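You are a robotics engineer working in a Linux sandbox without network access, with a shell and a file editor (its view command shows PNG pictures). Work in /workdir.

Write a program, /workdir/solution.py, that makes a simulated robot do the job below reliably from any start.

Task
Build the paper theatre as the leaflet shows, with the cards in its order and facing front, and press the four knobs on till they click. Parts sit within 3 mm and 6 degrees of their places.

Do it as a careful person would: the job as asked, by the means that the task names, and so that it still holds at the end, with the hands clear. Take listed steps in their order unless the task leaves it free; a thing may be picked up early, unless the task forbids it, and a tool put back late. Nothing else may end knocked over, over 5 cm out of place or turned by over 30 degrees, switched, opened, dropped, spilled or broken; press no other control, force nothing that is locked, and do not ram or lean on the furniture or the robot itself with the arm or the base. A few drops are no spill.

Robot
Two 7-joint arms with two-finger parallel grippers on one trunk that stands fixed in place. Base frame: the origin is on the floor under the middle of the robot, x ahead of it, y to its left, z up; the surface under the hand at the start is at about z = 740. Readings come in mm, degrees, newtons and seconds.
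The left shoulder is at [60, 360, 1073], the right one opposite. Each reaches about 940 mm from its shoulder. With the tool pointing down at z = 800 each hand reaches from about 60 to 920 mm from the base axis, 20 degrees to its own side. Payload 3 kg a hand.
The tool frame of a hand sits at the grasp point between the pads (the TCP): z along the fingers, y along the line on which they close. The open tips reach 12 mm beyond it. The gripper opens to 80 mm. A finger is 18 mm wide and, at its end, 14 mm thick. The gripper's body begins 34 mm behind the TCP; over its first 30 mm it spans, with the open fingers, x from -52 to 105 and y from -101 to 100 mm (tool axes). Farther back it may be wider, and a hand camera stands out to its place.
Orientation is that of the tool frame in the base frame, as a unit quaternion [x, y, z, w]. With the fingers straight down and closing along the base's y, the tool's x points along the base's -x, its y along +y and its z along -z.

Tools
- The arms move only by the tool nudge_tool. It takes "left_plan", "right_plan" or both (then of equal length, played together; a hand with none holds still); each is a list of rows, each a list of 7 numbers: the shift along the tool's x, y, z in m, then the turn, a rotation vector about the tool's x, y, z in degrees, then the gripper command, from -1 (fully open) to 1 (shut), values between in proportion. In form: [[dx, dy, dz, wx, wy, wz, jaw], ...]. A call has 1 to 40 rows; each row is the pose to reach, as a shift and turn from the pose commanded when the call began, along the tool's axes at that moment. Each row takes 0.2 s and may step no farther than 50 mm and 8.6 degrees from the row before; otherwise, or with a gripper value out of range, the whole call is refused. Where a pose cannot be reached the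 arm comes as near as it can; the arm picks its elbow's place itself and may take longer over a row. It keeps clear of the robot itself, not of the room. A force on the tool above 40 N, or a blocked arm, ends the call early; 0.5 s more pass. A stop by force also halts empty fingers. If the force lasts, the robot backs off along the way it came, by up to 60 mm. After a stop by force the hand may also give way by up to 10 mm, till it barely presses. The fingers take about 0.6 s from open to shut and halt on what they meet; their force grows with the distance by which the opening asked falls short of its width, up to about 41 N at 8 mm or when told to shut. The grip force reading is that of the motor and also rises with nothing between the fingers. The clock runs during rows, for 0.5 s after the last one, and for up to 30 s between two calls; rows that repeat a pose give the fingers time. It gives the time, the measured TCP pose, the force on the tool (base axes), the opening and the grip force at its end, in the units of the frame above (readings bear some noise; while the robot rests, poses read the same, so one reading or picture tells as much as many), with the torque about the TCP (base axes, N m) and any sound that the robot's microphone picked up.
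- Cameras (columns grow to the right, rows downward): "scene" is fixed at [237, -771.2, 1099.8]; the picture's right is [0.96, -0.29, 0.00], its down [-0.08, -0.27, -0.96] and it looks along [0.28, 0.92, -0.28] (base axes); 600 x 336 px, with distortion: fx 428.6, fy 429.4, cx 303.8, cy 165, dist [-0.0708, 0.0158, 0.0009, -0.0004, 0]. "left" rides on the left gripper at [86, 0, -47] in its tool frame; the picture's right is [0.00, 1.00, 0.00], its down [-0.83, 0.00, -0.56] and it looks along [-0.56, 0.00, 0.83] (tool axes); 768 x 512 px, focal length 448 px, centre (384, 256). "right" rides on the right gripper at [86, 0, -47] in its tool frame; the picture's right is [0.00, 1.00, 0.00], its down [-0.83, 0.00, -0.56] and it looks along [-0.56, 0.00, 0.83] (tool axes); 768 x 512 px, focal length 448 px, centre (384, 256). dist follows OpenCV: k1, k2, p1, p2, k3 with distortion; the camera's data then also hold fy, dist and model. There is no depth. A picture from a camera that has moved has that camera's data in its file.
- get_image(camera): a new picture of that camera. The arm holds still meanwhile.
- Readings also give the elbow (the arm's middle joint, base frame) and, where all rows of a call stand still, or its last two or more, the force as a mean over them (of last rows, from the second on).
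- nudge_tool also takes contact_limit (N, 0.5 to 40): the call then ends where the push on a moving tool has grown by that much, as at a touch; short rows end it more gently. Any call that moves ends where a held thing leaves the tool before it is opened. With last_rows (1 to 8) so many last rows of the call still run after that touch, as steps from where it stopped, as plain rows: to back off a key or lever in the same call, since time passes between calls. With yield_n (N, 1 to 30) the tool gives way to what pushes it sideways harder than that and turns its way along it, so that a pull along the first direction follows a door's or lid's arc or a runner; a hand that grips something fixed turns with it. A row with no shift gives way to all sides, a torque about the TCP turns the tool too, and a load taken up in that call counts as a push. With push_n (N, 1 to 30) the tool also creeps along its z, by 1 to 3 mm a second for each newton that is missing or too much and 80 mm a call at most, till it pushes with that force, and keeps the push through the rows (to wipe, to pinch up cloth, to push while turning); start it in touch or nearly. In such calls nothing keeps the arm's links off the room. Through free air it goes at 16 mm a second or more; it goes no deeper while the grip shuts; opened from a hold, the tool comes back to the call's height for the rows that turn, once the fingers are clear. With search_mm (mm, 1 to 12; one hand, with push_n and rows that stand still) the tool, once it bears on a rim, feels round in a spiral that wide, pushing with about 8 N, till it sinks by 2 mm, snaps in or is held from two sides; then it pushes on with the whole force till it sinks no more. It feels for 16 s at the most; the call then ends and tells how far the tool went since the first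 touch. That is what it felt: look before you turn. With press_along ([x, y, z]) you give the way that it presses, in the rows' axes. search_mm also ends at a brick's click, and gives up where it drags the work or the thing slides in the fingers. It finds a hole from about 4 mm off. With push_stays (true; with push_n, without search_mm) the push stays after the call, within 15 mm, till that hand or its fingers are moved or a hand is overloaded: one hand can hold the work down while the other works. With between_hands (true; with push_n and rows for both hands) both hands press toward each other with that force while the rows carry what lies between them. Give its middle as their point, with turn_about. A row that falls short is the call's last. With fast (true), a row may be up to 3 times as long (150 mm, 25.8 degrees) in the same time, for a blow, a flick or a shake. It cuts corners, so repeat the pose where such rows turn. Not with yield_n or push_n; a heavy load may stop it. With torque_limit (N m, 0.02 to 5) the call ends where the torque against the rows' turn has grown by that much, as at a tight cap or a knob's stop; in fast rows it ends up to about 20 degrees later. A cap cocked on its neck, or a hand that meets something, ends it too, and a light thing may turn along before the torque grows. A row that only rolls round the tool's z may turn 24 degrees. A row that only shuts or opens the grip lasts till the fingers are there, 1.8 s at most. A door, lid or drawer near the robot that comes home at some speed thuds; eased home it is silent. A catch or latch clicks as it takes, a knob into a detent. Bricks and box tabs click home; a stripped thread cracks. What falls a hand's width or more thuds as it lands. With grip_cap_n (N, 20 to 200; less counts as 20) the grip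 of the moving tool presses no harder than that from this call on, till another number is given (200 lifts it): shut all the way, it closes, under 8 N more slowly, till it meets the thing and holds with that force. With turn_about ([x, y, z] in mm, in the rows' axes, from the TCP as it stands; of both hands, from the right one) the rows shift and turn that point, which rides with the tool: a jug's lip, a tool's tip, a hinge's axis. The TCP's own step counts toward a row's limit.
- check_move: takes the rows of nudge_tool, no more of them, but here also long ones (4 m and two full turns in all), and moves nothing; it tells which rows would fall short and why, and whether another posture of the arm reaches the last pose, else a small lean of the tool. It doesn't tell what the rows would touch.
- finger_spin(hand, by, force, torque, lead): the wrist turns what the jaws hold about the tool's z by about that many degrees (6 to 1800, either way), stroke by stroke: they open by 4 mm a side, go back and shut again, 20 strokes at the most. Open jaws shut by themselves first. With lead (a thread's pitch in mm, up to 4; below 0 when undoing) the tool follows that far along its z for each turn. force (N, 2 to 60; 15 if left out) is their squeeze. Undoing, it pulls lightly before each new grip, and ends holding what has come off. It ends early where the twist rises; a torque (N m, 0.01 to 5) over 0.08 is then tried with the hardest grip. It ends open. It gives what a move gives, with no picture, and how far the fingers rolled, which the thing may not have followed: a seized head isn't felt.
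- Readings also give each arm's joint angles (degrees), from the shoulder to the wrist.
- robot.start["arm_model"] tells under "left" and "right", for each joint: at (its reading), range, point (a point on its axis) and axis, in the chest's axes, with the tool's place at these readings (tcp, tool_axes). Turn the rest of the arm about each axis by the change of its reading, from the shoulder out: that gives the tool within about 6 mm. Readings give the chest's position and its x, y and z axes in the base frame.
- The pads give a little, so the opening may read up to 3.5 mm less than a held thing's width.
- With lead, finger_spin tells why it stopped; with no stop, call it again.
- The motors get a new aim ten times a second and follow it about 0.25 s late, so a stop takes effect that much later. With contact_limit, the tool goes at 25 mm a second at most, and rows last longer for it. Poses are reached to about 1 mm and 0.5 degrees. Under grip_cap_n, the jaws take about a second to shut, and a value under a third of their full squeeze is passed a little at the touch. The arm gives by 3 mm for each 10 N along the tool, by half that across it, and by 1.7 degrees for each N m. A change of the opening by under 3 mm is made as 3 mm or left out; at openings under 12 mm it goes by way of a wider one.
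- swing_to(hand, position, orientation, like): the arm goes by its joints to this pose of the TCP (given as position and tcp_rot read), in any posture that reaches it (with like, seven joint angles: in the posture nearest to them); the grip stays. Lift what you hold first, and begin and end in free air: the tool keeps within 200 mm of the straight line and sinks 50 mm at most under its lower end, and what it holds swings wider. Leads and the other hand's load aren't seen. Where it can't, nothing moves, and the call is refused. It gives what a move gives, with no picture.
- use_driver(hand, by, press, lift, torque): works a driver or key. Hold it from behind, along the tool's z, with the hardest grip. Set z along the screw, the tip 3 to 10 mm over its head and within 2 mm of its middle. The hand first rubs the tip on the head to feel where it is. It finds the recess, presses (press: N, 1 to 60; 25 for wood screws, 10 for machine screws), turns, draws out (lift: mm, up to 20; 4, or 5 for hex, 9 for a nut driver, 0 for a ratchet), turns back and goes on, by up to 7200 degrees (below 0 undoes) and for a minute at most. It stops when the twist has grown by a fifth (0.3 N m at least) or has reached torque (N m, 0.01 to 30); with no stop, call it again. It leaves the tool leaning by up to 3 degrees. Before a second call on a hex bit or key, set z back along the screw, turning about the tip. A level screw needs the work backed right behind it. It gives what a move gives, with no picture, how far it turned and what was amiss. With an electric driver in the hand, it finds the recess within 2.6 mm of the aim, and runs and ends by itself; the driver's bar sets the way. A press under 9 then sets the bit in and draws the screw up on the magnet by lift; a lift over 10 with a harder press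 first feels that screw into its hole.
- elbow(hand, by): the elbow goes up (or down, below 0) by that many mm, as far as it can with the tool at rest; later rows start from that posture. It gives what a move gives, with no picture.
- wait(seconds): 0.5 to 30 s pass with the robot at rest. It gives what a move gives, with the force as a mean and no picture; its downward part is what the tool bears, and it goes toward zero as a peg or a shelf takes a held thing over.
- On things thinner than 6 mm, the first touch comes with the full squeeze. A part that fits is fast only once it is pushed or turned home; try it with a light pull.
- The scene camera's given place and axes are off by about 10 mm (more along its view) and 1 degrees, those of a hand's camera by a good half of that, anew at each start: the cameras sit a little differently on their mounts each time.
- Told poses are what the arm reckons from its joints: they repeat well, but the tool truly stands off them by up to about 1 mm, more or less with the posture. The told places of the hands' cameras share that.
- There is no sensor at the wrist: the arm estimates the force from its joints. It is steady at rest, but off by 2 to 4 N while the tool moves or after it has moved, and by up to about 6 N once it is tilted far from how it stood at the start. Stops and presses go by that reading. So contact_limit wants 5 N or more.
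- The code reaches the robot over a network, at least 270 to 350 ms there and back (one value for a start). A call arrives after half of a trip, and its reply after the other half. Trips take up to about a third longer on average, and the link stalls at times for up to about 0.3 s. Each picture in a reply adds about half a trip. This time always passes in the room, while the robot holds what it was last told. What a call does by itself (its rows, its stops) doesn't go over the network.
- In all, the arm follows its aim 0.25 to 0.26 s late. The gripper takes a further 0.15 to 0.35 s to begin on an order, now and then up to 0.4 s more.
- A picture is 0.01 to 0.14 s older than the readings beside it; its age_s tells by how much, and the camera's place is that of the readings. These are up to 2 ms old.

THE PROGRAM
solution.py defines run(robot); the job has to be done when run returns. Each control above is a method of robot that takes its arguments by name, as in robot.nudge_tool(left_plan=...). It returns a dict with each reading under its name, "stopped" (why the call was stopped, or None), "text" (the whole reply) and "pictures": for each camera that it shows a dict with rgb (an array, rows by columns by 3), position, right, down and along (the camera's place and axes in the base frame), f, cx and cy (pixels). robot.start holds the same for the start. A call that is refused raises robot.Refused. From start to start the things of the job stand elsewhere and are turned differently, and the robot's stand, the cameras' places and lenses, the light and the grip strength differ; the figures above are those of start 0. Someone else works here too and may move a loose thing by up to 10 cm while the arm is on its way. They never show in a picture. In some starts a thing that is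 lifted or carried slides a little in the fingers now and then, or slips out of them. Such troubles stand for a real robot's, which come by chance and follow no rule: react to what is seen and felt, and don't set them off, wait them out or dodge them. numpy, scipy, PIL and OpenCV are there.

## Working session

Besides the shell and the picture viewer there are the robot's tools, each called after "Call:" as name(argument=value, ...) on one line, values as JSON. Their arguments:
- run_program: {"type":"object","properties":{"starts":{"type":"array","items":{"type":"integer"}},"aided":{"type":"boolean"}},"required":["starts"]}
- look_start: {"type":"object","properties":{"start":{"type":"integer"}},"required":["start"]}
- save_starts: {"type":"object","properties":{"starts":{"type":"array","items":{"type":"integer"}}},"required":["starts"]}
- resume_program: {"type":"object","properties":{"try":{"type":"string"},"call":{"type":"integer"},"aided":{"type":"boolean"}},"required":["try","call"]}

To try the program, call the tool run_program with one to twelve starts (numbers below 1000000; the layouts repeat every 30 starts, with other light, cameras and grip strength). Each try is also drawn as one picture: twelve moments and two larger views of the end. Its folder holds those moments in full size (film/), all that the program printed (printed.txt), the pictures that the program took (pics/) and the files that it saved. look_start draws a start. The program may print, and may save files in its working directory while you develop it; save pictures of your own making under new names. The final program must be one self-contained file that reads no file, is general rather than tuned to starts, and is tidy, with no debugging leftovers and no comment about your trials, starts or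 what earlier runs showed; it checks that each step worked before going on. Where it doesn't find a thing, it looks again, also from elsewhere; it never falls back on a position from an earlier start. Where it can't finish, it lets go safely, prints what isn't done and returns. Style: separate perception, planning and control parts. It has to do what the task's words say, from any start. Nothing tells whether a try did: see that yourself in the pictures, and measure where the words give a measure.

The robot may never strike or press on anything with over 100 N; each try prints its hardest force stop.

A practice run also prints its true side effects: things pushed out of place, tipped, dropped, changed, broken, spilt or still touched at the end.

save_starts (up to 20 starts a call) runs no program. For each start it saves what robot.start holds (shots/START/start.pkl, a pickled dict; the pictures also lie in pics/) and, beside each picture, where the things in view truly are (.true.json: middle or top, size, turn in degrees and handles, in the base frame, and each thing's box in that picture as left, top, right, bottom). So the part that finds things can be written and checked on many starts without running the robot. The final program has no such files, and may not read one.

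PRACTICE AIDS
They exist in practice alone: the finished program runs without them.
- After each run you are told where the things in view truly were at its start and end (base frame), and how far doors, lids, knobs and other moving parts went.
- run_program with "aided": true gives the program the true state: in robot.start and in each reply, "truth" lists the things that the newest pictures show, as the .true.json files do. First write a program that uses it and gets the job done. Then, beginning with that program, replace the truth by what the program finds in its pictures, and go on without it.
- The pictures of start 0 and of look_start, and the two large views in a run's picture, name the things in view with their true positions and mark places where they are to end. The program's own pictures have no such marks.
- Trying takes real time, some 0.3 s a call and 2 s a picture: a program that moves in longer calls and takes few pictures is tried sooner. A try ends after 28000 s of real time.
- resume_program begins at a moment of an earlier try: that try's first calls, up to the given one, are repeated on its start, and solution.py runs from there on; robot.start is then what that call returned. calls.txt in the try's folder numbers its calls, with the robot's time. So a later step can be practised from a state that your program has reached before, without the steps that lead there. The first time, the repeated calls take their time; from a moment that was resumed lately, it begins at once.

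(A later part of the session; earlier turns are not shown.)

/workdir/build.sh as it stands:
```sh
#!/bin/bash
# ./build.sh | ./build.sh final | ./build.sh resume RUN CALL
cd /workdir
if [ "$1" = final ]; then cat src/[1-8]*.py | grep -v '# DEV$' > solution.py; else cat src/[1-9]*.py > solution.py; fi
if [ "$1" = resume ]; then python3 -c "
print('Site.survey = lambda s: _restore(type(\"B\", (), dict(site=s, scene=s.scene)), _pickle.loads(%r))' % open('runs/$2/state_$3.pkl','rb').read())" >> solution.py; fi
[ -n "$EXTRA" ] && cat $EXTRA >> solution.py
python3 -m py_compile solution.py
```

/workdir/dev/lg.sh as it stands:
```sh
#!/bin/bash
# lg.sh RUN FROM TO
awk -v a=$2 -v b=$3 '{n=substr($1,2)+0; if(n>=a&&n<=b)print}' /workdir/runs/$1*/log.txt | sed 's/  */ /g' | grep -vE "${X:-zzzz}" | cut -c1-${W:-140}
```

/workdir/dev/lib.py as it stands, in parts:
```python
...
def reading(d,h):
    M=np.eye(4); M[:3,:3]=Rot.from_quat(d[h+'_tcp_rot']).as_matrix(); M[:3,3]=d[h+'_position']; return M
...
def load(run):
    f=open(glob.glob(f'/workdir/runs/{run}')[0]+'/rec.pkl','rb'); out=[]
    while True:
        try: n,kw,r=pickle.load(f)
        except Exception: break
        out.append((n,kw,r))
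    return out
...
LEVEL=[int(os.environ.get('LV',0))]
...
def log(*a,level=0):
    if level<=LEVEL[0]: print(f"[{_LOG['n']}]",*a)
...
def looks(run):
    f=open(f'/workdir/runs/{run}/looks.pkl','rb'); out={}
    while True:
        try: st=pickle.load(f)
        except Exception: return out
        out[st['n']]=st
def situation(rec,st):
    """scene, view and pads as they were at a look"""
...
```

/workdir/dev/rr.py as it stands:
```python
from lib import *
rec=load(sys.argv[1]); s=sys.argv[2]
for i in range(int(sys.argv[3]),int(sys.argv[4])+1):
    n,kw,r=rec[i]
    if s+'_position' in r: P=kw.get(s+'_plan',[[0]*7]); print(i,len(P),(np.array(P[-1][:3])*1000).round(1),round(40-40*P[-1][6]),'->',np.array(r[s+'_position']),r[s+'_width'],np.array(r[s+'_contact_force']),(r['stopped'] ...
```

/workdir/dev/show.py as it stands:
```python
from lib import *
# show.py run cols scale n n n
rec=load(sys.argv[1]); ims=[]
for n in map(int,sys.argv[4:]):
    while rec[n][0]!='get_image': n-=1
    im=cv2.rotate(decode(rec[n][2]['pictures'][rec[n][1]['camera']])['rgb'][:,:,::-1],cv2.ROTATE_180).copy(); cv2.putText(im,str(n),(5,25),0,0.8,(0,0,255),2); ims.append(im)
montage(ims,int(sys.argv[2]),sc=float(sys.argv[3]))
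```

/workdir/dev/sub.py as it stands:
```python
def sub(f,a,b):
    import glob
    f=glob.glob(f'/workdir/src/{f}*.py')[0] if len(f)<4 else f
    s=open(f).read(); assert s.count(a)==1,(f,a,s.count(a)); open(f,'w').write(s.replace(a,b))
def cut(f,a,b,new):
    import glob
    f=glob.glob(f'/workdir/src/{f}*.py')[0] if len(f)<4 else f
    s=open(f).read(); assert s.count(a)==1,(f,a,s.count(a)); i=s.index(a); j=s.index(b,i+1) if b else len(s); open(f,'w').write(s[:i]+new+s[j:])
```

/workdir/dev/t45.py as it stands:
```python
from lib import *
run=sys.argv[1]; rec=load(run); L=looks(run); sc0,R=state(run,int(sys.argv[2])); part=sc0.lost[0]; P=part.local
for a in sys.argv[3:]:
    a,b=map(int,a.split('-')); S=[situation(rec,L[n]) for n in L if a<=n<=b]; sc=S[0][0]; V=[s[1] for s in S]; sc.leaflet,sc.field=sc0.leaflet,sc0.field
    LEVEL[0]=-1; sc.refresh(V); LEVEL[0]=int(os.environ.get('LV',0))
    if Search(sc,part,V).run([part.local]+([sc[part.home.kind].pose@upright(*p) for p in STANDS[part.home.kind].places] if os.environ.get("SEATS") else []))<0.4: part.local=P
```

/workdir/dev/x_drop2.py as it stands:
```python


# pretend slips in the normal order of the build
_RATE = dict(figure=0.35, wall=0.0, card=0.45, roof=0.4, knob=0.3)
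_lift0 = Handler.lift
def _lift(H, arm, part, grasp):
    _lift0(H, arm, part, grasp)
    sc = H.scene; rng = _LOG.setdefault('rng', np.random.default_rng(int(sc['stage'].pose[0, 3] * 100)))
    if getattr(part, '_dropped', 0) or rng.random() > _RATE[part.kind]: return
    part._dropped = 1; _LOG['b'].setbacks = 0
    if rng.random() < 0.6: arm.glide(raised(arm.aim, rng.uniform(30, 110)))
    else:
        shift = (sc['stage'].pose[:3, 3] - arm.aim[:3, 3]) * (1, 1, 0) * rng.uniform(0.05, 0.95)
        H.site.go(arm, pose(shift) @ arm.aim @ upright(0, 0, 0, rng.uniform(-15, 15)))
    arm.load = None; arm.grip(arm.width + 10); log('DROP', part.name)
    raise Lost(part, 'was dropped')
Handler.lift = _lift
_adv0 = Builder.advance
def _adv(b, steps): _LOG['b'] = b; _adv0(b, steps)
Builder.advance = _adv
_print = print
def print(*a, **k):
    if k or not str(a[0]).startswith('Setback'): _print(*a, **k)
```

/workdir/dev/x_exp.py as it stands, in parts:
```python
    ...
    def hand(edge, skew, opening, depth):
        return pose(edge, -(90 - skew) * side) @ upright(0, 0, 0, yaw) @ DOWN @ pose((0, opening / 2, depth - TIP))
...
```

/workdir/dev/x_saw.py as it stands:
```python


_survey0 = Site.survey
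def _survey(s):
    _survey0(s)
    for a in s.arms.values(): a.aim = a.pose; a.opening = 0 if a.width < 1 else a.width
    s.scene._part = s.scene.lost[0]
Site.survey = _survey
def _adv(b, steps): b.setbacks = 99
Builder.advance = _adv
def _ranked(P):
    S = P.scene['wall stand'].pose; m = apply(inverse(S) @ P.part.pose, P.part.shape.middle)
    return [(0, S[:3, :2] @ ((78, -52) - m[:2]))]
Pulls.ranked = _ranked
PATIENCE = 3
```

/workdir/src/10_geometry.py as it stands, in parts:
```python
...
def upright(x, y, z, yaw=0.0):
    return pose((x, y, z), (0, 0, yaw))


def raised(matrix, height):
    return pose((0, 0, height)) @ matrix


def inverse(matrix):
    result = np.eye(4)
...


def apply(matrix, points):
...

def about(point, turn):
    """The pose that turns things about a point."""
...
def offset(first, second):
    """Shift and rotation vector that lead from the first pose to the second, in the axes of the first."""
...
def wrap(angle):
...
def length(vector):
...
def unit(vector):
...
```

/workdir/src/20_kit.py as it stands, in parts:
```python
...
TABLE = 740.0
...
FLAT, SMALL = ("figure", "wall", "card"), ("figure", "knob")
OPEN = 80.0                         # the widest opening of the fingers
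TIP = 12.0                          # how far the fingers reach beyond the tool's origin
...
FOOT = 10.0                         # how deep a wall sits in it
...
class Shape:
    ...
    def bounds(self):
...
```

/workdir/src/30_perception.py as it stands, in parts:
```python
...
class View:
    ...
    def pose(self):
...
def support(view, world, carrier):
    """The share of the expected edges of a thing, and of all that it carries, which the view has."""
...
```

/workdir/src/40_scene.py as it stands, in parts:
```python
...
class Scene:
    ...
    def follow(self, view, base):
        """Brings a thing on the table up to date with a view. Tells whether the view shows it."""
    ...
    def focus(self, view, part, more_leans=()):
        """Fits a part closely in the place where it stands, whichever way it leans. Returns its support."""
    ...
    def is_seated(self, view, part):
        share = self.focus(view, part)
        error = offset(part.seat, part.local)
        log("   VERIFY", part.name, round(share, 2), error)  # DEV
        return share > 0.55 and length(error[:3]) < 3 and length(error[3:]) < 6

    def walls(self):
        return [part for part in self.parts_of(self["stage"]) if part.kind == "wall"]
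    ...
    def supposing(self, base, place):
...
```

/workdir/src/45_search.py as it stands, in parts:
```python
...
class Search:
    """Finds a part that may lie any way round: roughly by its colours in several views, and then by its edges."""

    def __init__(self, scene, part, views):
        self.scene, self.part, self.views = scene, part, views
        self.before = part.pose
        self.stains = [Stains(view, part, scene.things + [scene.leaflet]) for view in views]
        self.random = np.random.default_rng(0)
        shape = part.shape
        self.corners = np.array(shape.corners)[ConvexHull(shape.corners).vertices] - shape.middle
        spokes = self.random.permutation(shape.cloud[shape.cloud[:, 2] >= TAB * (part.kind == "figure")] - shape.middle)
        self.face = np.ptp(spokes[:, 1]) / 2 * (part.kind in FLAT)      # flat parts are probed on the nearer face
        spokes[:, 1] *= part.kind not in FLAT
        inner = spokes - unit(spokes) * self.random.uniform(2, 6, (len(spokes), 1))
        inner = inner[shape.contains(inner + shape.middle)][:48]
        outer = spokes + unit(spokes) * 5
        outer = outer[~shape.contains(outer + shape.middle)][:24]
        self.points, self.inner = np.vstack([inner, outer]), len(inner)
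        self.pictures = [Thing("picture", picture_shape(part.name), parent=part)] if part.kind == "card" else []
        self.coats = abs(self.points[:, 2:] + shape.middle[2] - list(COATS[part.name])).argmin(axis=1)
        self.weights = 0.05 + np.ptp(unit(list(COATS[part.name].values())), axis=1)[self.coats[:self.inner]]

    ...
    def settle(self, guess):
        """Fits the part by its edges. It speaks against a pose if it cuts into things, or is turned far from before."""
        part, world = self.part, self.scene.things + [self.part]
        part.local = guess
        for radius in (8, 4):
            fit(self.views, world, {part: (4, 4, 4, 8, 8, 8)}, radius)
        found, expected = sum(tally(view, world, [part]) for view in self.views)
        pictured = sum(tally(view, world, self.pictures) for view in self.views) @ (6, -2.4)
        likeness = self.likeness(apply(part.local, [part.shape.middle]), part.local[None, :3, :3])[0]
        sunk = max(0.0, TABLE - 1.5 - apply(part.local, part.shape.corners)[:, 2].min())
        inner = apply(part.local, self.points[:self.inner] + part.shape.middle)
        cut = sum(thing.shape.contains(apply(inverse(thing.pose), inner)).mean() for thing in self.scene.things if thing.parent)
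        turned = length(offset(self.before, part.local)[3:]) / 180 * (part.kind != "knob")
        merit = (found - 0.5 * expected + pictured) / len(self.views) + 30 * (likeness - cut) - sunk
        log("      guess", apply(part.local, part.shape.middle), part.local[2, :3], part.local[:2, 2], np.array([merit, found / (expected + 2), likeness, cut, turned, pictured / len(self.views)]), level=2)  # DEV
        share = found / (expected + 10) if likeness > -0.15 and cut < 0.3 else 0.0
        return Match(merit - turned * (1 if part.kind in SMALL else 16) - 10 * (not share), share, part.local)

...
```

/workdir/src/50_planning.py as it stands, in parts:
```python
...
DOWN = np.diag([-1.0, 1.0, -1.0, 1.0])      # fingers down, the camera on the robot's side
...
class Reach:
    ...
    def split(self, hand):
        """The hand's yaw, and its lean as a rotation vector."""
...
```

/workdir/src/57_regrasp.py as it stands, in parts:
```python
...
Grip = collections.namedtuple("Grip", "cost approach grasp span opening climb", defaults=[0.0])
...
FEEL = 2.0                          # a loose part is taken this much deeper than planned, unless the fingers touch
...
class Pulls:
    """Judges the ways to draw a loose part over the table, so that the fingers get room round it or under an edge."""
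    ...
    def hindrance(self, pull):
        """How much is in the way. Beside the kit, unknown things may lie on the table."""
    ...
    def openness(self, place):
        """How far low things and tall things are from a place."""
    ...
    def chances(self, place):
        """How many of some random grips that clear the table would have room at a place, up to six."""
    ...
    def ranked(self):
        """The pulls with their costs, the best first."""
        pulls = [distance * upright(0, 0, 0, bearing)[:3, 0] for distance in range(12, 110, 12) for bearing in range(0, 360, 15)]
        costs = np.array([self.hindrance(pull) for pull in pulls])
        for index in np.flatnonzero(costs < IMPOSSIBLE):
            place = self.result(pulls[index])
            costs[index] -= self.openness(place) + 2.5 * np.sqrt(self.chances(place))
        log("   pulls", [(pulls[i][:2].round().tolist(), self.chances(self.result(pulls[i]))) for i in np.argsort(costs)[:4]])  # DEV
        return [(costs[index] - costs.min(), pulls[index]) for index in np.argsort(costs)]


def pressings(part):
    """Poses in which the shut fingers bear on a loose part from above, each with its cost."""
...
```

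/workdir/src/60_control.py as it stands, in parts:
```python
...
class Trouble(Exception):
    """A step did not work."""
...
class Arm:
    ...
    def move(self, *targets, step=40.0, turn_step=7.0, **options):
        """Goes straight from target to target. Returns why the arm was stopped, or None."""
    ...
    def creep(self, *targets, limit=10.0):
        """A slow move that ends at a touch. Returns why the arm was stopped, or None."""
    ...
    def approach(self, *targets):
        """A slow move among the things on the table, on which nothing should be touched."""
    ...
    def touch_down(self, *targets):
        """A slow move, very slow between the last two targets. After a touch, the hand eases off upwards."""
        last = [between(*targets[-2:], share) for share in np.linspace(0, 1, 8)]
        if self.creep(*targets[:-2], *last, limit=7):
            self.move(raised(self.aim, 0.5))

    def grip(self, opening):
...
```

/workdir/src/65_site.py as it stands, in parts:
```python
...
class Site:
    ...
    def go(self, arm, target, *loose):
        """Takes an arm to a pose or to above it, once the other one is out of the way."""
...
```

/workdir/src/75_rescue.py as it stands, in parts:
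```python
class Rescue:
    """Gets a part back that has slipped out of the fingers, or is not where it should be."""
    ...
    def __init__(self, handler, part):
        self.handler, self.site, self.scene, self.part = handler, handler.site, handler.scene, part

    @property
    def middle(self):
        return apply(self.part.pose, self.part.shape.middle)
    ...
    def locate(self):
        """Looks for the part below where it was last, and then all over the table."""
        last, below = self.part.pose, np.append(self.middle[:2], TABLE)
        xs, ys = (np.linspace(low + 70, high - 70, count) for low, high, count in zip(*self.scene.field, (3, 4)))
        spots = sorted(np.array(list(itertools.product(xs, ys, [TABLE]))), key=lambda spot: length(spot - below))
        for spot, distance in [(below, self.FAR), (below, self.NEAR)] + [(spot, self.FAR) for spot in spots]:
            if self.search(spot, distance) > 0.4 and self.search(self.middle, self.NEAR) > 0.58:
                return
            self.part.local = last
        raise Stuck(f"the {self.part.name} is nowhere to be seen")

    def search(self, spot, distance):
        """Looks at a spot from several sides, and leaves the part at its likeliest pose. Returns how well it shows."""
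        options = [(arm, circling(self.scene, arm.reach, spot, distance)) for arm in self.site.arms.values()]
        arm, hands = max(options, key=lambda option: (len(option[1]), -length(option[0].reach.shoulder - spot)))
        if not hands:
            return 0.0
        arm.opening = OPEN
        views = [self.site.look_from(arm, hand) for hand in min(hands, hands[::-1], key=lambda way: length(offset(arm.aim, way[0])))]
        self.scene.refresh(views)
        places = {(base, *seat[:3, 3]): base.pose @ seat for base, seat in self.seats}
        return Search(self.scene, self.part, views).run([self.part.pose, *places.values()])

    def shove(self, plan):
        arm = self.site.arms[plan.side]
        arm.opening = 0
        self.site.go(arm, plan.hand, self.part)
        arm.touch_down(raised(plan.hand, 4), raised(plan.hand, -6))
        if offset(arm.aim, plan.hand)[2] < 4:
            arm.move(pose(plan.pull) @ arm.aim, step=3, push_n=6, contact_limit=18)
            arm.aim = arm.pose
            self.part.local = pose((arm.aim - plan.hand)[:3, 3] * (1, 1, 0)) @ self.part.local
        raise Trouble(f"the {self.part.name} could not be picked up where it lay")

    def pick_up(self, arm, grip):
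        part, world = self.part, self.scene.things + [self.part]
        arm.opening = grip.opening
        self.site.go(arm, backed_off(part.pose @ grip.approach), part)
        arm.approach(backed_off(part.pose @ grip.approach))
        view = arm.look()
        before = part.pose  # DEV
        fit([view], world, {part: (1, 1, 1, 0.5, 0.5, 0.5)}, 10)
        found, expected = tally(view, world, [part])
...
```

```bash
cd /workdir/dev; sed -n '/def focus/,/^$/p' ../src/40_scene.py; sed -n '/^def best_fit/,/^def [a-z]/p;/^def support/,/^$/p' ../src/30_perception.py | head -32; cat > t55.py <<'E'
from lib import *
import re
for d in sorted(glob.glob('/workdir/runs/037*'))[:7]+['/workdir/runs/038_start141']:
    run=d.split('/')[-1]; rec=load(run); L=looks(run)
    for l in open(d+'/log.txt'):
        m=re.match(r'\[(\d+)\]\s+VERIFY wall',l)
        if not m: continue
        sc,v,_=situation(rec,L[int(m[1])]); LEVEL[0]=-1; sc.follow(v,sc['stage'])
        part=min(sc.walls(),key=lambda w:length(w.pose[:2,3]-v.hand[:2,3])); a=sc.focus(v,part)
        part.seat=part.local=part.seat@about((0,0,61),(0,180,0)); b=sc.focus(v,part); print(run[-3:],'%.2f/%.2f'%(a,b),end='  ')
E
python3 t55.py
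```

```text
    def focus(self, view, part, more_leans=()):
        """Fits a part closely in the place where it stands, whichever way it leans. Returns its support."""
        if Trace(view, part, self.things).weights.sum() < 5:
            return 0.0
        leans = self.LEANS.get(part.kind, (0,)) + more_leans
        guesses = [part.local] + [part.seat @ pose(turn=(lean, 0, 0)) for lean in leans]
        return best_fit(view, self.things, part, guesses, 2 * np.array(self.PLAY[part.kind]), 4, enough=0.85)

def support(view, world, carrier):
    """The share of the expected edges of a thing, and of all that it carries, which the view has."""
    found, expected = tally(view, world, filter(carrier.carries, world))
    return float(found / (expected + 2))

def best_fit(view, world, thing, guesses, slack, radius=5.0, enough=1.0):
    """Fits the thing from each guess, till one has enough support, and leaves it at the best. Returns its support."""
    best, most = thing.local, -1.0
    for guess in guesses:
        thing.local = guess
        fit([view], world, {thing: slack}, radius)
        share = support(view, world, thing)
        if share > most + 0.01:
            best, most = thing.local, share
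        if most >= enough:
            break
    thing.local = best
    return most


def tones(colours):
164 0.80/0.41  164 0.84/0.33  165 0.77/0.38  165 0.85/0.63  166 0.86/0.73  166 0.85/0.41  167 0.89/0.62  167 0.84/0.37  168 0.85/0.61  168 0.77/0.39  169 0.87/0.59  169 0.76/0.38  170 0.84/0.40  170 0.86/0.61  141 0.61/0.89  
```

```bash
cd /workdir/dev; sed -n '/def supposing/,/^$/p' ../src/40_scene.py; cat > e.py <<'E'
from sub import *
sub('40','''        error = offset(part.seat, part.local)
        log("   VERIFY"''','''        error = offset(part.seat, part.local)
        if part.kind == "wall":         # upside down, it would have its ribs in the same place
            with self.supposing(part, part.local @ about((0, 0, 56 + FOOT / 2), (0, 180, 0))):
                share *= share > support(view, self.things, part)
        log("   VERIFY"''')
sub('45','''    def __init__(self, scene, part, views):
        self.scene, self.part, self.views = scene, part, views
        self.before = part.pose
''','''    STEADINESS = {"figure": 1, "knob": 1, "wall": 7, "card": 16, "roof": 16}    # what speaks against a half turn

    def __init__(self, scene, part, views, before):
        self.scene, self.part, self.views, self.before = scene, part, views, before
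''')
sub('45','turned * (1 if part.kind in SMALL else 16)','turned * self.STEADINESS[part.kind]')
sub('75','''handler.scene, part

''','''handler.scene, part
        self.last = part.pose

''')
sub('75','last, below = self.part.pose, np.append','below = np.append')
sub('75','self.part.local = last','self.part.local = self.last')
sub('75','Search(self.scene, self.part, views)','Search(self.scene, self.part, views, self.last)')
E
python3 e.py; grep -n "Search(" t*.py | cut -c1-160; python3 -c "
from lib import *
print(len(load('026_start141')))"
```

```text
    def supposing(self, base, place):
        before, base.local = base.local, place
        yield
        base.local = before

t38.py:20:            t=time.time(); se=Search(sc,part,V); share=se.run([p0,part.local]) if not os.environ.get('MAP') else 0
t45.py:6:    if Search(sc,part,V).run([part.local]+([sc[part.home.kind].pose@upright(*p) for p in STANDS[part.home.kind].places] if os.environ.get("SEATS") else
44
```

```bash
cd /workdir/dev; sed -i 's/Search(sc,part,V)/Search(sc,part,V,part.pose)/' t38.py; sed -i 's/Search(sc,part,V)/Search(sc,part,V,P)/' t45.py; SEATS=1 python3 t45.py 038_start141 0 1-8 9-16 | cut -c1-120; cd ..; EXTRA=dev/x_saw.py ./build.sh resume 026_start141 16
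```

```text
[0]    LOCATED wall [ 613.3  -371.37  800.91] up [0.   0.05 1.  ] top towards [0.01 0.04] [21.09  0.83]
[0]    LOCATED wall [ 613.26 -371.32  800.64] up [-0.    0.05  1.  ] top towards [0.01 0.05] [20.77  0.8 ]
```

Call:
resume_program(try="026_start141", call=193)

```text
start 141: the program ran to its end; ended at 669 s after 90 calls; force stops 2, the hardest at 40 N; side effects: none; picture: runs/039_start141/film.png
truly, at the start (base frame, mm): theatre stage middle [523.0, -60.0, 809.0], turned 104.0 degrees; side wall middle [622.0, -301.0, 801.0], turned -98.0 degrees; side wall middle [613.0, -370.0, 801.0], turned 82.0 degrees; sky card middle [607.0, 178.0, 795.0], turned -83.0 degrees; cloud card middle [402.0, 151.0, 795.0], turned -83.0 degrees; mountain card middle [525.0, 167.0, 795.0], turned -83.0 degrees; hill card middle [360.0, 146.0, 795.0], turned -83.0 degrees; lake card middle [485.0, 162.0, 795.0], turned -83.0 degrees; meadow card middle [565.0, 172.0, 795.0], turned -83.0 degrees; curtain card middle [444.0, 156.0, 795.0], turned -83.0 degrees; theatre roof middle [458.0, -305.0, 760.0], turned -90.0 degrees; tree figure middle [364.0, -138.0, 771.0], turned -98.0 degrees; house figure middle [380.0, -29.0, 767.0], turned -98.0 degrees; boat figure middle [372.0, -84.0, 769.0], turned -98.0 degrees; roof knob middle [357.0, -214.0, 759.0], turned -88.0 degrees; roof knob middle [359.0, -259.0, 759.0], turned -88.0 degrees
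truly, at the end (base frame, mm): theatre stage middle [523.0, -59.0, 809.0], turned 104.0 degrees; side wall middle [562.0, -400.0, 761.0], turned 78.0 degrees; sky card middle [607.0, 178.0, 795.0], turned -83.0 degrees; cloud card middle [402.0, 151.0, 795.0], turned -83.0 degrees; mountain card middle [525.0, 167.0, 795.0], turned -83.0 degrees; hill card middle [360.0, 146.0, 795.0], turned -83.0 degrees; lake card middle [485.0, 162.0, 795.0], turned -83.0 degrees; meadow card middle [565.0, 172.0, 795.0], turned -83.0 degrees; curtain card middle [444.0, 156.0, 795.0], turned -83.0 degrees; theatre roof middle [458.0, -305.0, 760.0], turned -90.0 degrees; roof knob middle [357.0, -214.0, 759.0], turned -88.0 degrees; roof knob middle [359.0, -259.0, 759.0], turned -88.0 degrees; roof knob middle [361.0, -304.0, 759.0], turned -88.0 degrees; roof knob middle [363.0, -349.0, 759.0], turned -88.0 degrees; green brush pen middle [427.0, -554.0, 759.0], turned -90.0 degrees; pink brush pen middle [427.0, -591.0, 759.0], turned -90.0 degrees
Setback: the wall could not be picked up where it lay.
Setback: the wall could not be picked up where it lay.
Setback: the wall could not be picked up where it lay.
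Setback: the wall could not be picked up where it lay.
Not done: wall, sky, cloud, mountain, hill, lake, meadow, curtain, roof, knob, knob, knob, knob
real 225 cpu 55
```

```bash
cd /workdir; W=230 X="follow [^w]|then" dev/lg.sh 039 0 99 | head -30; python3 dev/rr.py 039_start141 right 19 25 2>&1 | cut -c1-200 || (cd dev; python3 rr.py 039_start141 right 19 25)
```

```text
[8] follow wall stand 0.75 [ 0.43 -0.2 -0.01 0. 0. -0.04]
[8] LOCATED wall [ 616.36 -381.22 761.38] up [-0. 1. 0.] top towards [-0.2 -0.98] [46.77 0.89]
[16] follow wall stand 0.85 [-0.34 0.09 -0.06 0. -0. 0.02]
[16] LOCATED wall [ 616.41 -381.11 761.31] up [0. 1. 0.] top towards [-0.2 -0.98] [46.63 0.84]
[16] pickup inf None
[16] shove 0.0 right [-55.08 -17.71 0. ] [ 0. 0. -1.]
[20] !! stopped in row 4 (right hand): the force on the tool passed its limit at 40 N (the readings are from after the stop); the commanded pose is now the measured one None 10.0
[20] TROUBLE the wall could not be picked up where it lay
[30] follow wall stand 0.84 [ 0.69 -0.66 -0.05 0.01 -0. -0.06]
[30] LOCATED wall [ 614.94 -381.87 761.52] up [-0. 1. -0.] top towards [-0.2 -0.98] [47.86 0.89]
[38] follow wall stand 0.85 [-0.13 -0.12 0.02 -0.01 -0. -0.06]
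[38] LOCATED wall [ 615.01 -381.68 761.34] up [-0. 1. -0.] top towards [-0.2 -0.98] [47.81 0.85]
[38] pickup inf None
[38] shove 0.0 right [-54.68 -17.41 0.01] [ 0. 0. -1.]
[42] !! stopped in row 8 (right hand): the force on the tool passed its limit at 40 N (the readings are from after the stop); the commanded pose is now the measured one None 0.0
[42] TROUBLE the wall could not be picked up where it lay
[52] follow wall stand 0.57 [ 1.23 -2.17 0.13 0. -0.01 -0.24]
[52] LOCATED wall [ 614. -385.06 761.34] up [ 0. 1. -0.] top towards [-0.18 -0.98] [47.42 0.88]
[60] follow wall stand 0.84 [-0.65 0.46 0.01 -0. -0. -0.14]
[60] LOCATED wall [ 613.99 -384.94 761.46] up [-0. 1. 0.] top towards [-0.18 -0.98] [47.89 0.86]
[60] pickup inf None
[60] shove 0.0 right [-55.92 -14.07 0. ] [ 0. 0. -1.]
[64] TROUBLE the wall could not be picked up where it lay
[74] follow wall stand 0.47 [ 4.8 -1.91 -0.04 0.01 0. -1.85]
[74] LOCATED wall [ 596.78 -397.85 761.61] up [ 0. 1. -0.] top towards [-0.23 -0.97] [49.86 0.89]
[82] follow wall stand 0.85 [-0.39 -0.24 0.02 0.01 -0. -0.05]
[82] LOCATED wall [ 596.96 -397.78 761.45] up [-0. 1. 0.] top towards [-0.23 -0.97] [49.1 0.87]
[82] pickup inf None
[82] shove 0.0 right [-49.5 -2.29 -0. ] [ 0. 0. -1.]
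[86] TROUBLE the wall could not be picked up where it lay
19 1 [ 0.   0.  -0.5] 0 -> [ 616.6 -380.8  780.4] 0.0 [-0.6 -0.3  0.4] 
20 20 [53.6 21.8 -0. ] 0 -> [ 612.4 -382.6  780. ] 10.0 [-0.1  1.2  0.1] 4 (right hand): the force on the tool passed its limit 
21 1 [0. 0. 0.] 28 -> [ 612.  -382.7  780.1] 28.1 [ 0.3  0.6 -0.6] 
22 8 [  -0.6    0.1 -130.1] 28 -> [ 612.  -382.6  910.9] 28.1 [-0.8 -0.1 -0.3] 
23 19 [  -4.     5.7 -171.9] 80 -> [ 610.9 -375.9 1082.5] 79.5 [-0.2 -0.7  0.1] 
25 13 [   6.5 -110.1   22.2] 80 -> [ 500.2 -382.  1063.2] 79.5 [ 0.8  0.  -1. ] 
```

```bash
cd /workdir; ls runs/039_start141/state_*; wc -l runs/039_start141/calls.txt; cat >> dev/x_saw.py <<'E'
def _shove(R, plan):
    arm, part, sc = R.site.arms[plan.side], R.part, R.scene
    for k in (0, 2):
        axis = unit(part.pose[:3, k] * (1, 1, 0)); step = (plan.pull @ axis) * axis; d = unit(step)
        if length(step) < 2: continue
        pts = apply(part.pose, part.shape.corners); back = -((pts - R.middle) @ d).min()
        yaw = np.degrees(np.arctan2(d[1], d[0])); yaw = min((wrap(yaw), wrap(yaw + 180)), key=lambda y: abs(y - 50))
        hand = upright(*(R.middle - d * (back + 9 + 6))[:2], TABLE + 14.6 + 3 + TIP, yaw) @ DOWN
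        arm.opening = 40; R.site.go(arm, hand, part); arm.approach(hand); arm.creep(pose(step + 6 * d) @ hand)
        log('pushed', step, arm.force); part.local = pose(step) @ part.local
    raise Trouble('pushed')
Rescue.shove = _shove
def _ranked(P):
    S = P.scene['wall stand'].pose; m = apply(inverse(S) @ P.part.pose, P.part.shape.middle)
    return [(0, S[:3, :2] @ ((77, -50) - m[:2]))]
Pulls.ranked = _ranked
PATIENCE = 2
E
EXTRA=dev/x_saw.py ./build.sh resume 039_start141 66
```

```text
runs/039_start141/state_0.pkl
runs/039_start141/state_22.pkl
runs/039_start141/state_44.pkl
runs/039_start141/state_66.pkl
283 runs/039_start141/calls.txt
```

Call:
resume_program(try="039_start141", call=259)

```text
start 141: the program ran to its end; ended at 827 s after 78 calls; force stops 2, the hardest at 40 N; side effects: none; picture: runs/040_start141/film.png
truly, at the start (base frame, mm): theatre stage middle [523.0, -60.0, 809.0], turned 104.0 degrees; side wall middle [622.0, -301.0, 801.0], turned -98.0 degrees; side wall middle [613.0, -370.0, 801.0], turned 82.0 degrees; sky card middle [607.0, 178.0, 795.0], turned -83.0 degrees; cloud card middle [402.0, 151.0, 795.0], turned -83.0 degrees; mountain card middle [525.0, 167.0, 795.0], turned -83.0 degrees; hill card middle [360.0, 146.0, 795.0], turned -83.0 degrees; lake card middle [485.0, 162.0, 795.0], turned -83.0 degrees; meadow card middle [565.0, 172.0, 795.0], turned -83.0 degrees; curtain card middle [444.0, 156.0, 795.0], turned -83.0 degrees; theatre roof middle [458.0, -305.0, 760.0], turned -90.0 degrees; tree figure middle [364.0, -138.0, 771.0], turned -98.0 degrees; house figure middle [380.0, -29.0, 767.0], turned -98.0 degrees; boat figure middle [372.0, -84.0, 769.0], turned -98.0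 degrees; roof knob middle [357.0, -214.0, 759.0], turned -88.0 degrees; roof knob middle [359.0, -259.0, 759.0], turned -88.0 degrees
truly, at the end (base frame, mm): theatre stage middle [523.0, -59.0, 809.0], turned 104.0 degrees; side wall middle [549.0, -415.0, 758.0], turned 79.0 degrees; sky card middle [607.0, 178.0, 795.0], turned -83.0 degrees; cloud card middle [402.0, 151.0, 795.0], turned -83.0 degrees; mountain card middle [525.0, 167.0, 795.0], turned -83.0 degrees; hill card middle [360.0, 146.0, 795.0], turned -83.0 degrees; lake card middle [485.0, 162.0, 795.0], turned -83.0 degrees; meadow card middle [565.0, 172.0, 795.0], turned -83.0 degrees; curtain card middle [444.0, 156.0, 795.0], turned -83.0 degrees; theatre roof middle [458.0, -305.0, 760.0], turned -90.0 degrees; roof knob middle [357.0, -214.0, 759.0], turned -88.0 degrees; roof knob middle [359.0, -259.0, 759.0], turned -88.0 degrees; roof knob middle [361.0, -304.0, 759.0], turned -88.0 degrees; roof knob middle [363.0, -349.0, 759.0], turned -88.0 degrees; green brush pen middle [427.0, -554.0, 759.0], turned -90.0 degrees; pink brush pen middle [427.0, -591.0, 759.0], turned -90.0 degrees
Setback: pushed.
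Setback: the wall did not stay in the fingers.
Setback: pushed.
Not done: wall, sky, cloud, mountain, hill, lake, meadow, curtain, roof, knob, knob, knob, knob
real 167 cpu 43
```

```bash
cd /workdir; W=130 X="follow|then|\] up" dev/lg.sh 040 0 99 | head -30
```

```text
[16] pickup inf None
[16] shove 0.0 right [-47.38 -1.92 0. ] [ 0. 0. -1.]
[19] pushed [-44.41 10.57 -0. ] [ 1.8 -0.3 -0.9]
[22] pushed [ -2.97 -12.48 -0. ] [ 0.1 1.2 -0.3]
[22] TROUBLE pushed
[38] pickup 8.04 ('right', array([ 39.38, -0. , 7.53, 178.46, -0. , -23.49]), -42, 35)
[41] near [77.87 85.23] [ 0.24 -0.87 -0.07 -0.15 0.26 0.13]
[42] short -2.0 [-1.3 1.5 0. ]
[45] !! stopped in row 1 (right hand): the held thing left the tool; the commanded pose is now the measured one None 13.3
[46] closed 0.0 [-1.3 1.4 -0.5]
[52] TROUBLE the wall did not stay in the fingers
[70] pickup inf None
[70] shove 0.0 right [-5.11 13.03 -0. ] [ 0. 0. -1.]
[73] pushed [-5.43 0.13 -0. ] [ 0.9 0.5 -0.9]
[76] pushed [ 0.23 12.94 0. ] [-0.8 -0.4 -0.8]
[76] TROUBLE pushed
[77] UNWIND right [ 24.2 -47.3 -49.7 147.6 -36.5 71.4 -1. ]
[78] unwound [-29.9 -29.6 -1.9 149.7 -1. 59.8 -31.1] [-0.86 -0.24 0.46 -0.11 -0.11 0.11]
```

```bash
cd /workdir; grep LOCATED runs/040_start141/log.txt | cut -c1-110 | tail -3; cd dev; python3 rr.py 040_start141 right 42 46 | cut -c1-90; python3 show.py 040_start141 2 0.9 41 38
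```

```text
[38]    LOCATED wall [ 548.74 -401.05  760.48] up [-0.01  0.97 -0.25] top towards [-0.23 -0.94] [46.19  0.9 ]
[62]    LOCATED wall [ 553.74 -414.04  758.4 ] up [ 0.03  0.98 -0.19] top towards [-0.02 -0.98] [42.38  0.81]
[70]    LOCATED wall [ 553.83 -413.87  758.67] up [ 0.03  0.98 -0.19] top towards [-0.02 -0.98] [45.53  0.86]
42 15 [ 0.1  0.5 37.5] 35 -> [ 524.8 -342.3  781.9] 34.8 [-1.3  1.5  0. ] 
43 1 [0. 0. 0.] 29 -> [ 524.7 -342.3  781.9] 28.9 [-1.2  1.5 -0.1] 
44 1 [0. 0. 0.] 23 -> [ 524.7 -342.3  781.9] 22.6 [-1.3  1.5 -0.1] 
45 1 [0. 0. 0.] 17 -> [ 524.5 -342.   782.2] 13.3 [-0.6  1.1  0.2] 1 (right hand): the hel
46 1 [0. 0. 0.] 0 -> [ 524.5 -342.   782. ] 0.0 [-1.3  1.4 -0.5] 
```

View /tmp/m.png

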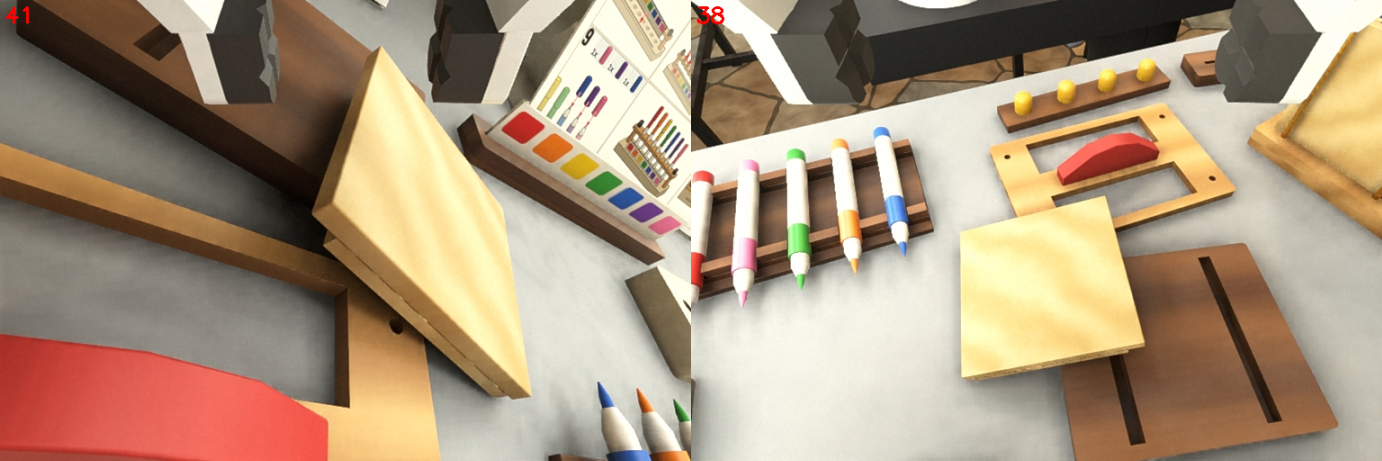

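```bash
cd /workdir; cat >> dev/x_saw.py <<'E'
def face_grips(part):
    shape = part.shape
    for bearing, shift in itertools.product(range(0, 360, 15), (0, -0.4, 0.4, -0.55, 0.55, -0.7, 0.7, -0.85, 0.85, -1, 1)):
        line = pose(shape.middle, (0, bearing, 0)) @ pose((shift * shape.bounds[1][0], 0, 0))
        xs, ys, zs = apply(inverse(line), shape.cloud).T
        if min(xs.max(), -xs.min()) < 3: continue
        rim = zs[abs(xs) < 7].max()
        for flip, depth, skew in itertools.product((0, 180), (12, 7), (-18, 18, -22, 22, -25, 25, -28, 28, -31, 31)):
            faces = np.percentile(ys[(abs(xs) < 10) & (zs > rim - depth - FEEL)], (0, 100))
            edge, sink = line @ upright(0, faces.mean(), rim, flip) @ DOWN, pose((0, 0, depth - TIP))
            cost = shift ** 2 / 2 + 5 / depth + abs(np.sin(np.radians(2 * bearing))) + (skew / 15) ** 2
            span = (np.ptp(faces) + (depth + FEEL) * abs(np.sin(np.radians(skew)))) / np.cos(np.radians(skew))
            side = np.copysign(0.5, skew)
            approach = edge @ pose((0, -side * np.ptp(faces), 0), (skew, 0, 0)) @ pose((0, side * span, 0)) @ sink
            yield Grip(cost, approach @ pose((0, side * (OPEN - span - 6), 0)), edge @ sink, span, OPEN)
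PATIENCE = 0
E
EXTRA=dev/x_saw.py ./build.sh resume 040_start141 22
```

```text
(no output)
```

Call:
resume_program(try="040_start141", call=283)

```text
start 141: the program ran to its end; ended at 769 s after 42 calls; force stops 0; side effects: none; picture: runs/041_start141/film.png
truly, at the start (base frame, mm): theatre stage middle [523.0, -60.0, 809.0], turned 104.0 degrees; side wall middle [622.0, -301.0, 801.0], turned -98.0 degrees; side wall middle [613.0, -370.0, 801.0], turned 82.0 degrees; sky card middle [607.0, 178.0, 795.0], turned -83.0 degrees; cloud card middle [402.0, 151.0, 795.0], turned -83.0 degrees; mountain card middle [525.0, 167.0, 795.0], turned -83.0 degrees; hill card middle [360.0, 146.0, 795.0], turned -83.0 degrees; lake card middle [485.0, 162.0, 795.0], turned -83.0 degrees; meadow card middle [565.0, 172.0, 795.0], turned -83.0 degrees; curtain card middle [444.0, 156.0, 795.0], turned -83.0 degrees; theatre roof middle [458.0, -305.0, 760.0], turned -90.0 degrees; tree figure middle [364.0, -138.0, 771.0], turned -98.0 degrees; house figure middle [380.0, -29.0, 767.0], turned -98.0 degrees; boat figure middle [372.0, -84.0, 769.0], turned -98.0 degrees; roof knob middle [357.0, -214.0, 759.0], turned -88.0 degrees; roof knob middle [359.0, -259.0, 759.0], turned -88.0 degrees
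truly, at the end (base frame, mm): theatre stage middle [523.0, -59.0, 809.0], turned 104.0 degrees; side wall middle [547.0, -411.0, 759.0], turned 78.0 degrees; sky card middle [607.0, 178.0, 795.0], turned -83.0 degrees; cloud card middle [402.0, 151.0, 795.0], turned -83.0 degrees; mountain card middle [525.0, 167.0, 795.0], turned -83.0 degrees; hill card middle [360.0, 146.0, 795.0], turned -83.0 degrees; lake card middle [485.0, 162.0, 795.0], turned -83.0 degrees; meadow card middle [565.0, 172.0, 795.0], turned -83.0 degrees; curtain card middle [444.0, 156.0, 795.0], turned -83.0 degrees; theatre roof middle [458.0, -305.0, 760.0], turned -90.0 degrees; roof knob middle [357.0, -214.0, 759.0], turned -88.0 degrees; roof knob middle [359.0, -259.0, 759.0], turned -88.0 degrees; roof knob middle [361.0, -304.0, 759.0], turned -88.0 degrees; roof knob middle [363.0, -349.0, 759.0], turned -88.0 degrees; green brush pen middle [427.0, -554.0, 759.0], turned -90.0 degrees; pink brush pen middle [427.0, -591.0, 759.0], turned -90.0 degrees
Setback: the wall did not stay in the fingers.
Not done: wall, sky, cloud, mountain, hill, lake, meadow, curtain, roof, knob, knob, knob, knob
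real 65 cpu 12
```

```bash
cd /workdir; W=130 X="follow|then|\] up" dev/lg.sh 041 16 99 | head; cd dev; python3 -c "
from lib import *
r=load('041_start141'); H=reading(r[22][2],'right'); print(H[2,:3],H[:3,3])"
```

```text
[16] pickup 11.18 ('right', array([ 39.13, -0. , 6.56, 178.46, -0. , -23.49]), -31, 80)
[19] near [77.36 84.94] [ 0.18 -0.55 -0.12 0.01 0.25 0.17]
[20] short -2.0 [-0.8 2.5 -0.1]
[32] closed 0.0 [-0.4 2.7 -0.7]
[38] TROUBLE the wall did not stay in the fingers
[41] UNWIND right [ 107.5 37.1 -142.7 148.7 24.1 64.6 -52.1]
[42] unwound [-29.8 -29.6 -2.1 149.7 -1.2 59.8 -31. ] [-0.48 -0.49 0.18 0.11 -0. 0. ]
[-0.06 -0.7  -0.71] [ 523.5 -360.8  801.9]
```

```bash
cd /workdir; python3 - <<'E'
import glob,re,collections
C=collections.defaultdict(list)
for f in sorted(glob.glob('runs/0[234]*/log.txt')):
    sk=None
    for l in open(f):
        m=re.search(r'pickup .*\]\), (-?\d+), (\d+)\)',l)
        if m: sk=abs(int(m[1]))
        elif sk is not None and ('GAUGED' in l or 'GOAL' in l): C[sk].append('+'); sk=None
        elif sk is not None and 'TROUBLE' in l: C[sk].append('-' if 'stay' in l else '?'); sk=None
print({k:''.join(v) for k,v in sorted(C.items())})
E
cd dev; cat > e.py <<'E'
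from sub import *
cut('75','    def shove(self, plan):','    def pick_up(','''    def shove(self, plan):
        """Bears lightly on the part and draws it along. Its height may change on the way, so it is felt for at each stroke."""
        arm, hand, strokes = self.site.arms[plan.side], plan.hand, int(np.ceil(length(plan.pull) / 13))
        arm.opening = 0
        self.site.go(arm, hand, self.part)
        for _ in range(strokes):
            if not arm.touch_down(raised(hand, 3), raised(hand, -6)):
                break
            hand = pose(plan.pull / strokes) @ arm.aim
            self.part.local = pose(plan.pull / strokes) @ self.part.local
            stop = arm.creep(raised(arm.aim, -2), raised(hand, -2), limit=16)
            log("   drawn", arm.pose[:3, 3], arm.force, bool(stop))  # DEV
            if stop:
                break
        raise Trouble(f"the {self.part.name} could not be picked up where it lay")

''')
sub('60','''After a touch, the hand eases off upwards."""''','''Tells whether it touched, and then eases off upwards."""''')
sub('60','''        if self.creep(*targets[:-2], *last, limit=7):
            self.move(raised(self.aim, 0.5))
''','''        touched = bool(self.creep(*targets[:-2], *last, limit=7))
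        if touched:
            self.move(raised(self.aim, 0.5))
        return touched
''')
E
python3 e.py; head -15 x_saw.py > x_saw2.py; echo "PATIENCE = 0" >> x_saw2.py; cd ..; EXTRA=dev/x_saw2.py ./build.sh resume 026_start141 16
```

```text
{0: '++-+++++++++++++++++++++++?+++++++++++++', 15: '++++?-++', 24: '+', 28: '+', 30: '+++', 31: '-', 42: '+-', 48: '-?'}
```

Call:
resume_program(try="026_start141", call=193)

```text
start 141: the program ran to its end; ended at 490 s after 35 calls; force stops 0; side effects: none; picture: runs/042_start141/film.png
truly, at the start (base frame, mm): theatre stage middle [523.0, -60.0, 809.0], turned 104.0 degrees; side wall middle [622.0, -301.0, 801.0], turned -98.0 degrees; side wall middle [613.0, -370.0, 801.0], turned 82.0 degrees; sky card middle [607.0, 178.0, 795.0], turned -83.0 degrees; cloud card middle [402.0, 151.0, 795.0], turned -83.0 degrees; mountain card middle [525.0, 167.0, 795.0], turned -83.0 degrees; hill card middle [360.0, 146.0, 795.0], turned -83.0 degrees; lake card middle [485.0, 162.0, 795.0], turned -83.0 degrees; meadow card middle [565.0, 172.0, 795.0], turned -83.0 degrees; curtain card middle [444.0, 156.0, 795.0], turned -83.0 degrees; theatre roof middle [458.0, -305.0, 760.0], turned -90.0 degrees; tree figure middle [364.0, -138.0, 771.0], turned -98.0 degrees; house figure middle [380.0, -29.0, 767.0], turned -98.0 degrees; boat figure middle [372.0, -84.0, 769.0], turned -98.0 degrees; roof knob middle [357.0, -214.0, 759.0], turned -88.0 degrees; roof knob middle [359.0, -259.0, 759.0], turned -88.0 degrees
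truly, at the end (base frame, mm): theatre stage middle [523.0, -59.0, 809.0], turned 104.0 degrees; side wall middle [604.0, -390.0, 761.0], turned 78.0 degrees; sky card middle [607.0, 178.0, 795.0], turned -83.0 degrees; mountain card middle [525.0, 167.0, 795.0], turned -83.0 degrees; hill card middle [360.0, 146.0, 795.0], turned -83.0 degrees; meadow card middle [565.0, 172.0, 795.0], turned -83.0 degrees; theatre roof middle [458.0, -305.0, 760.0], turned -90.0 degrees; roof knob middle [357.0, -214.0, 759.0], turned -88.0 degrees; roof knob middle [359.0, -259.0, 759.0], turned -88.0 degrees; roof knob middle [361.0, -304.0, 759.0], turned -88.0 degrees; roof knob middle [363.0, -349.0, 759.0], turned -88.0 degrees; green brush pen middle [427.0, -554.0, 759.0], turned -90.0 degrees; pink brush pen middle [427.0, -591.0, 759.0], turned -90.0 degrees; orange brush pen middle [427.0, -518.0, 759.0], turned -90.0 degrees; red brush pen middle [427.0, -626.0, 759.0], turned -90.0 degrees; blue brush pen middle [425.0, -483.0, 759.0], turned -91.0 degrees
Setback: the wall could not be picked up where it lay.
Not done: wall, sky, cloud, mountain, hill, lake, meadow, curtain, roof, knob, knob, knob, knob
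real 80 cpu 15
```

```bash
cd /workdir; W=130 X="follow|then|\] up" dev/lg.sh 042 17 99 | head; cd dev; python3 rr.py 042_start141 right 18 31 | cut -c1-110
```

```text
[20] drawn [ 606.82 -383.89 779.6 ] [1.3 1.6 5.9] False
[23] drawn [ 595.92 -387.89 779.8 ] [1.5 1.3 4.6] False
[26] drawn [ 584.42 -391.39 779.7 ] [2.7 1.9 5.1] False
[29] drawn [ 573.72 -394.29 779.8 ] [1.2 2.6 4.4] False
[32] drawn [ 562.42 -397.89 779.9 ] [1.4 1.9 4.2] False
[32] TROUBLE the wall could not be picked up where it lay
18 33 [  0.    0.  136.3] 0 -> [ 616.8 -381.1  780.4] 0.0 [-0.5  0.   0.6] 32 (right hand): the force on the t
19 1 [ 0.   0.  -0.5] 0 -> [ 617.  -381.1  780.4] 0.0 [-0.4  0.3  0.4] 
20 4 [10.7  4.4  2. ] 0 -> [ 606.7 -383.7  780.1] 0.0 [1.3 1.6 5.9] 
21 9 [0. 0. 4.] 0 -> [ 605.6 -384.3  780.3] 0.0 [-0.5 -0.1  0.4] 8 (right hand): the force on the tool changed
22 1 [ 0.   0.  -0.5] 0 -> [ 605.6 -384.3  780.3] 0.0 [-0.4 -0.3  0.4] 
23 4 [10.7  4.4  2. ] 0 -> [ 595.8 -387.7  780.3] 0.0 [1.5 1.3 4.6] 
24 9 [0. 0. 4.] 0 -> [ 594.4 -387.9  780.3] 0.0 [-0.2  0.3 -0.4] 9 (right hand): the force on the tool changed
25 1 [ 0.   0.  -0.5] 0 -> [ 594.4 -387.8  780.2] 0.0 [-0.1  0.1 -0.3] 
26 4 [10.7  4.4  2. ] 0 -> [ 584.3 -391.2  780.2] 0.0 [2.7 1.9 5.1] 
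27 9 [0. 0. 4.] 0 -> [ 583.2 -391.1  780.2] 0.0 [-2.1  0.7  4.9] 8 (right hand): the force on the tool changed
28 1 [ 0.   0.  -0.5] 0 -> [ 583.4 -391.2  780.2] 0.0 [0.3 0.6 0.3] 
29 4 [10.7  4.4  2. ] 0 -> [ 573.6 -394.1  780.3] 0.0 [1.2 2.6 4.4] 
30 9 [0. 0. 4.] 0 -> [ 572.5 -394.5  780.5] 0.0 [-1.1  0.2  0. ] 8 (right hand): the force on the tool changed
31 1 [ 0.   0.  -0.5] 0 -> [ 572.6 -394.5  780.5] 0.0 [-0.9  0.   0.1] 
```

```bash
cd /workdir; cd dev; cat > e.py <<'E'
from sub import *
sub('57','''            costs[index] -= self.openness(place) + 2.5 * np.sqrt(self.chances(place))
''','''            chances[index] = self.chances(place)
            costs[index] -= self.openness(place) + 2.5 * np.sqrt(chances[index])
''')
sub('57','''        costs = np.array([self.hindrance(pull) for pull in pulls])
''','''        costs, chances = np.array([self.hindrance(pull) for pull in pulls]), np.zeros(len(pulls))
''')
sub('57','''for index in np.argsort(costs)]


def pressings''','''for index in np.argsort(costs) if chances[index] or self.part.kind in SMALL]


def pressings''')
sub('57','''"""The pulls with their costs, the best first."""''','''"""The pulls that may help, with their costs, the best first. A small part may need more than one."""''')
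E
python3 e.py; cd ..; sed -i 's/_RATE = .*/_RATE = dict(figure=0.3, wall=0.2, card=0.22, roof=0.3, knob=0.3)/' dev/x_drop2.py; EXTRA=dev/x_drop2.py ./build.sh
```

```text
(no output)
```

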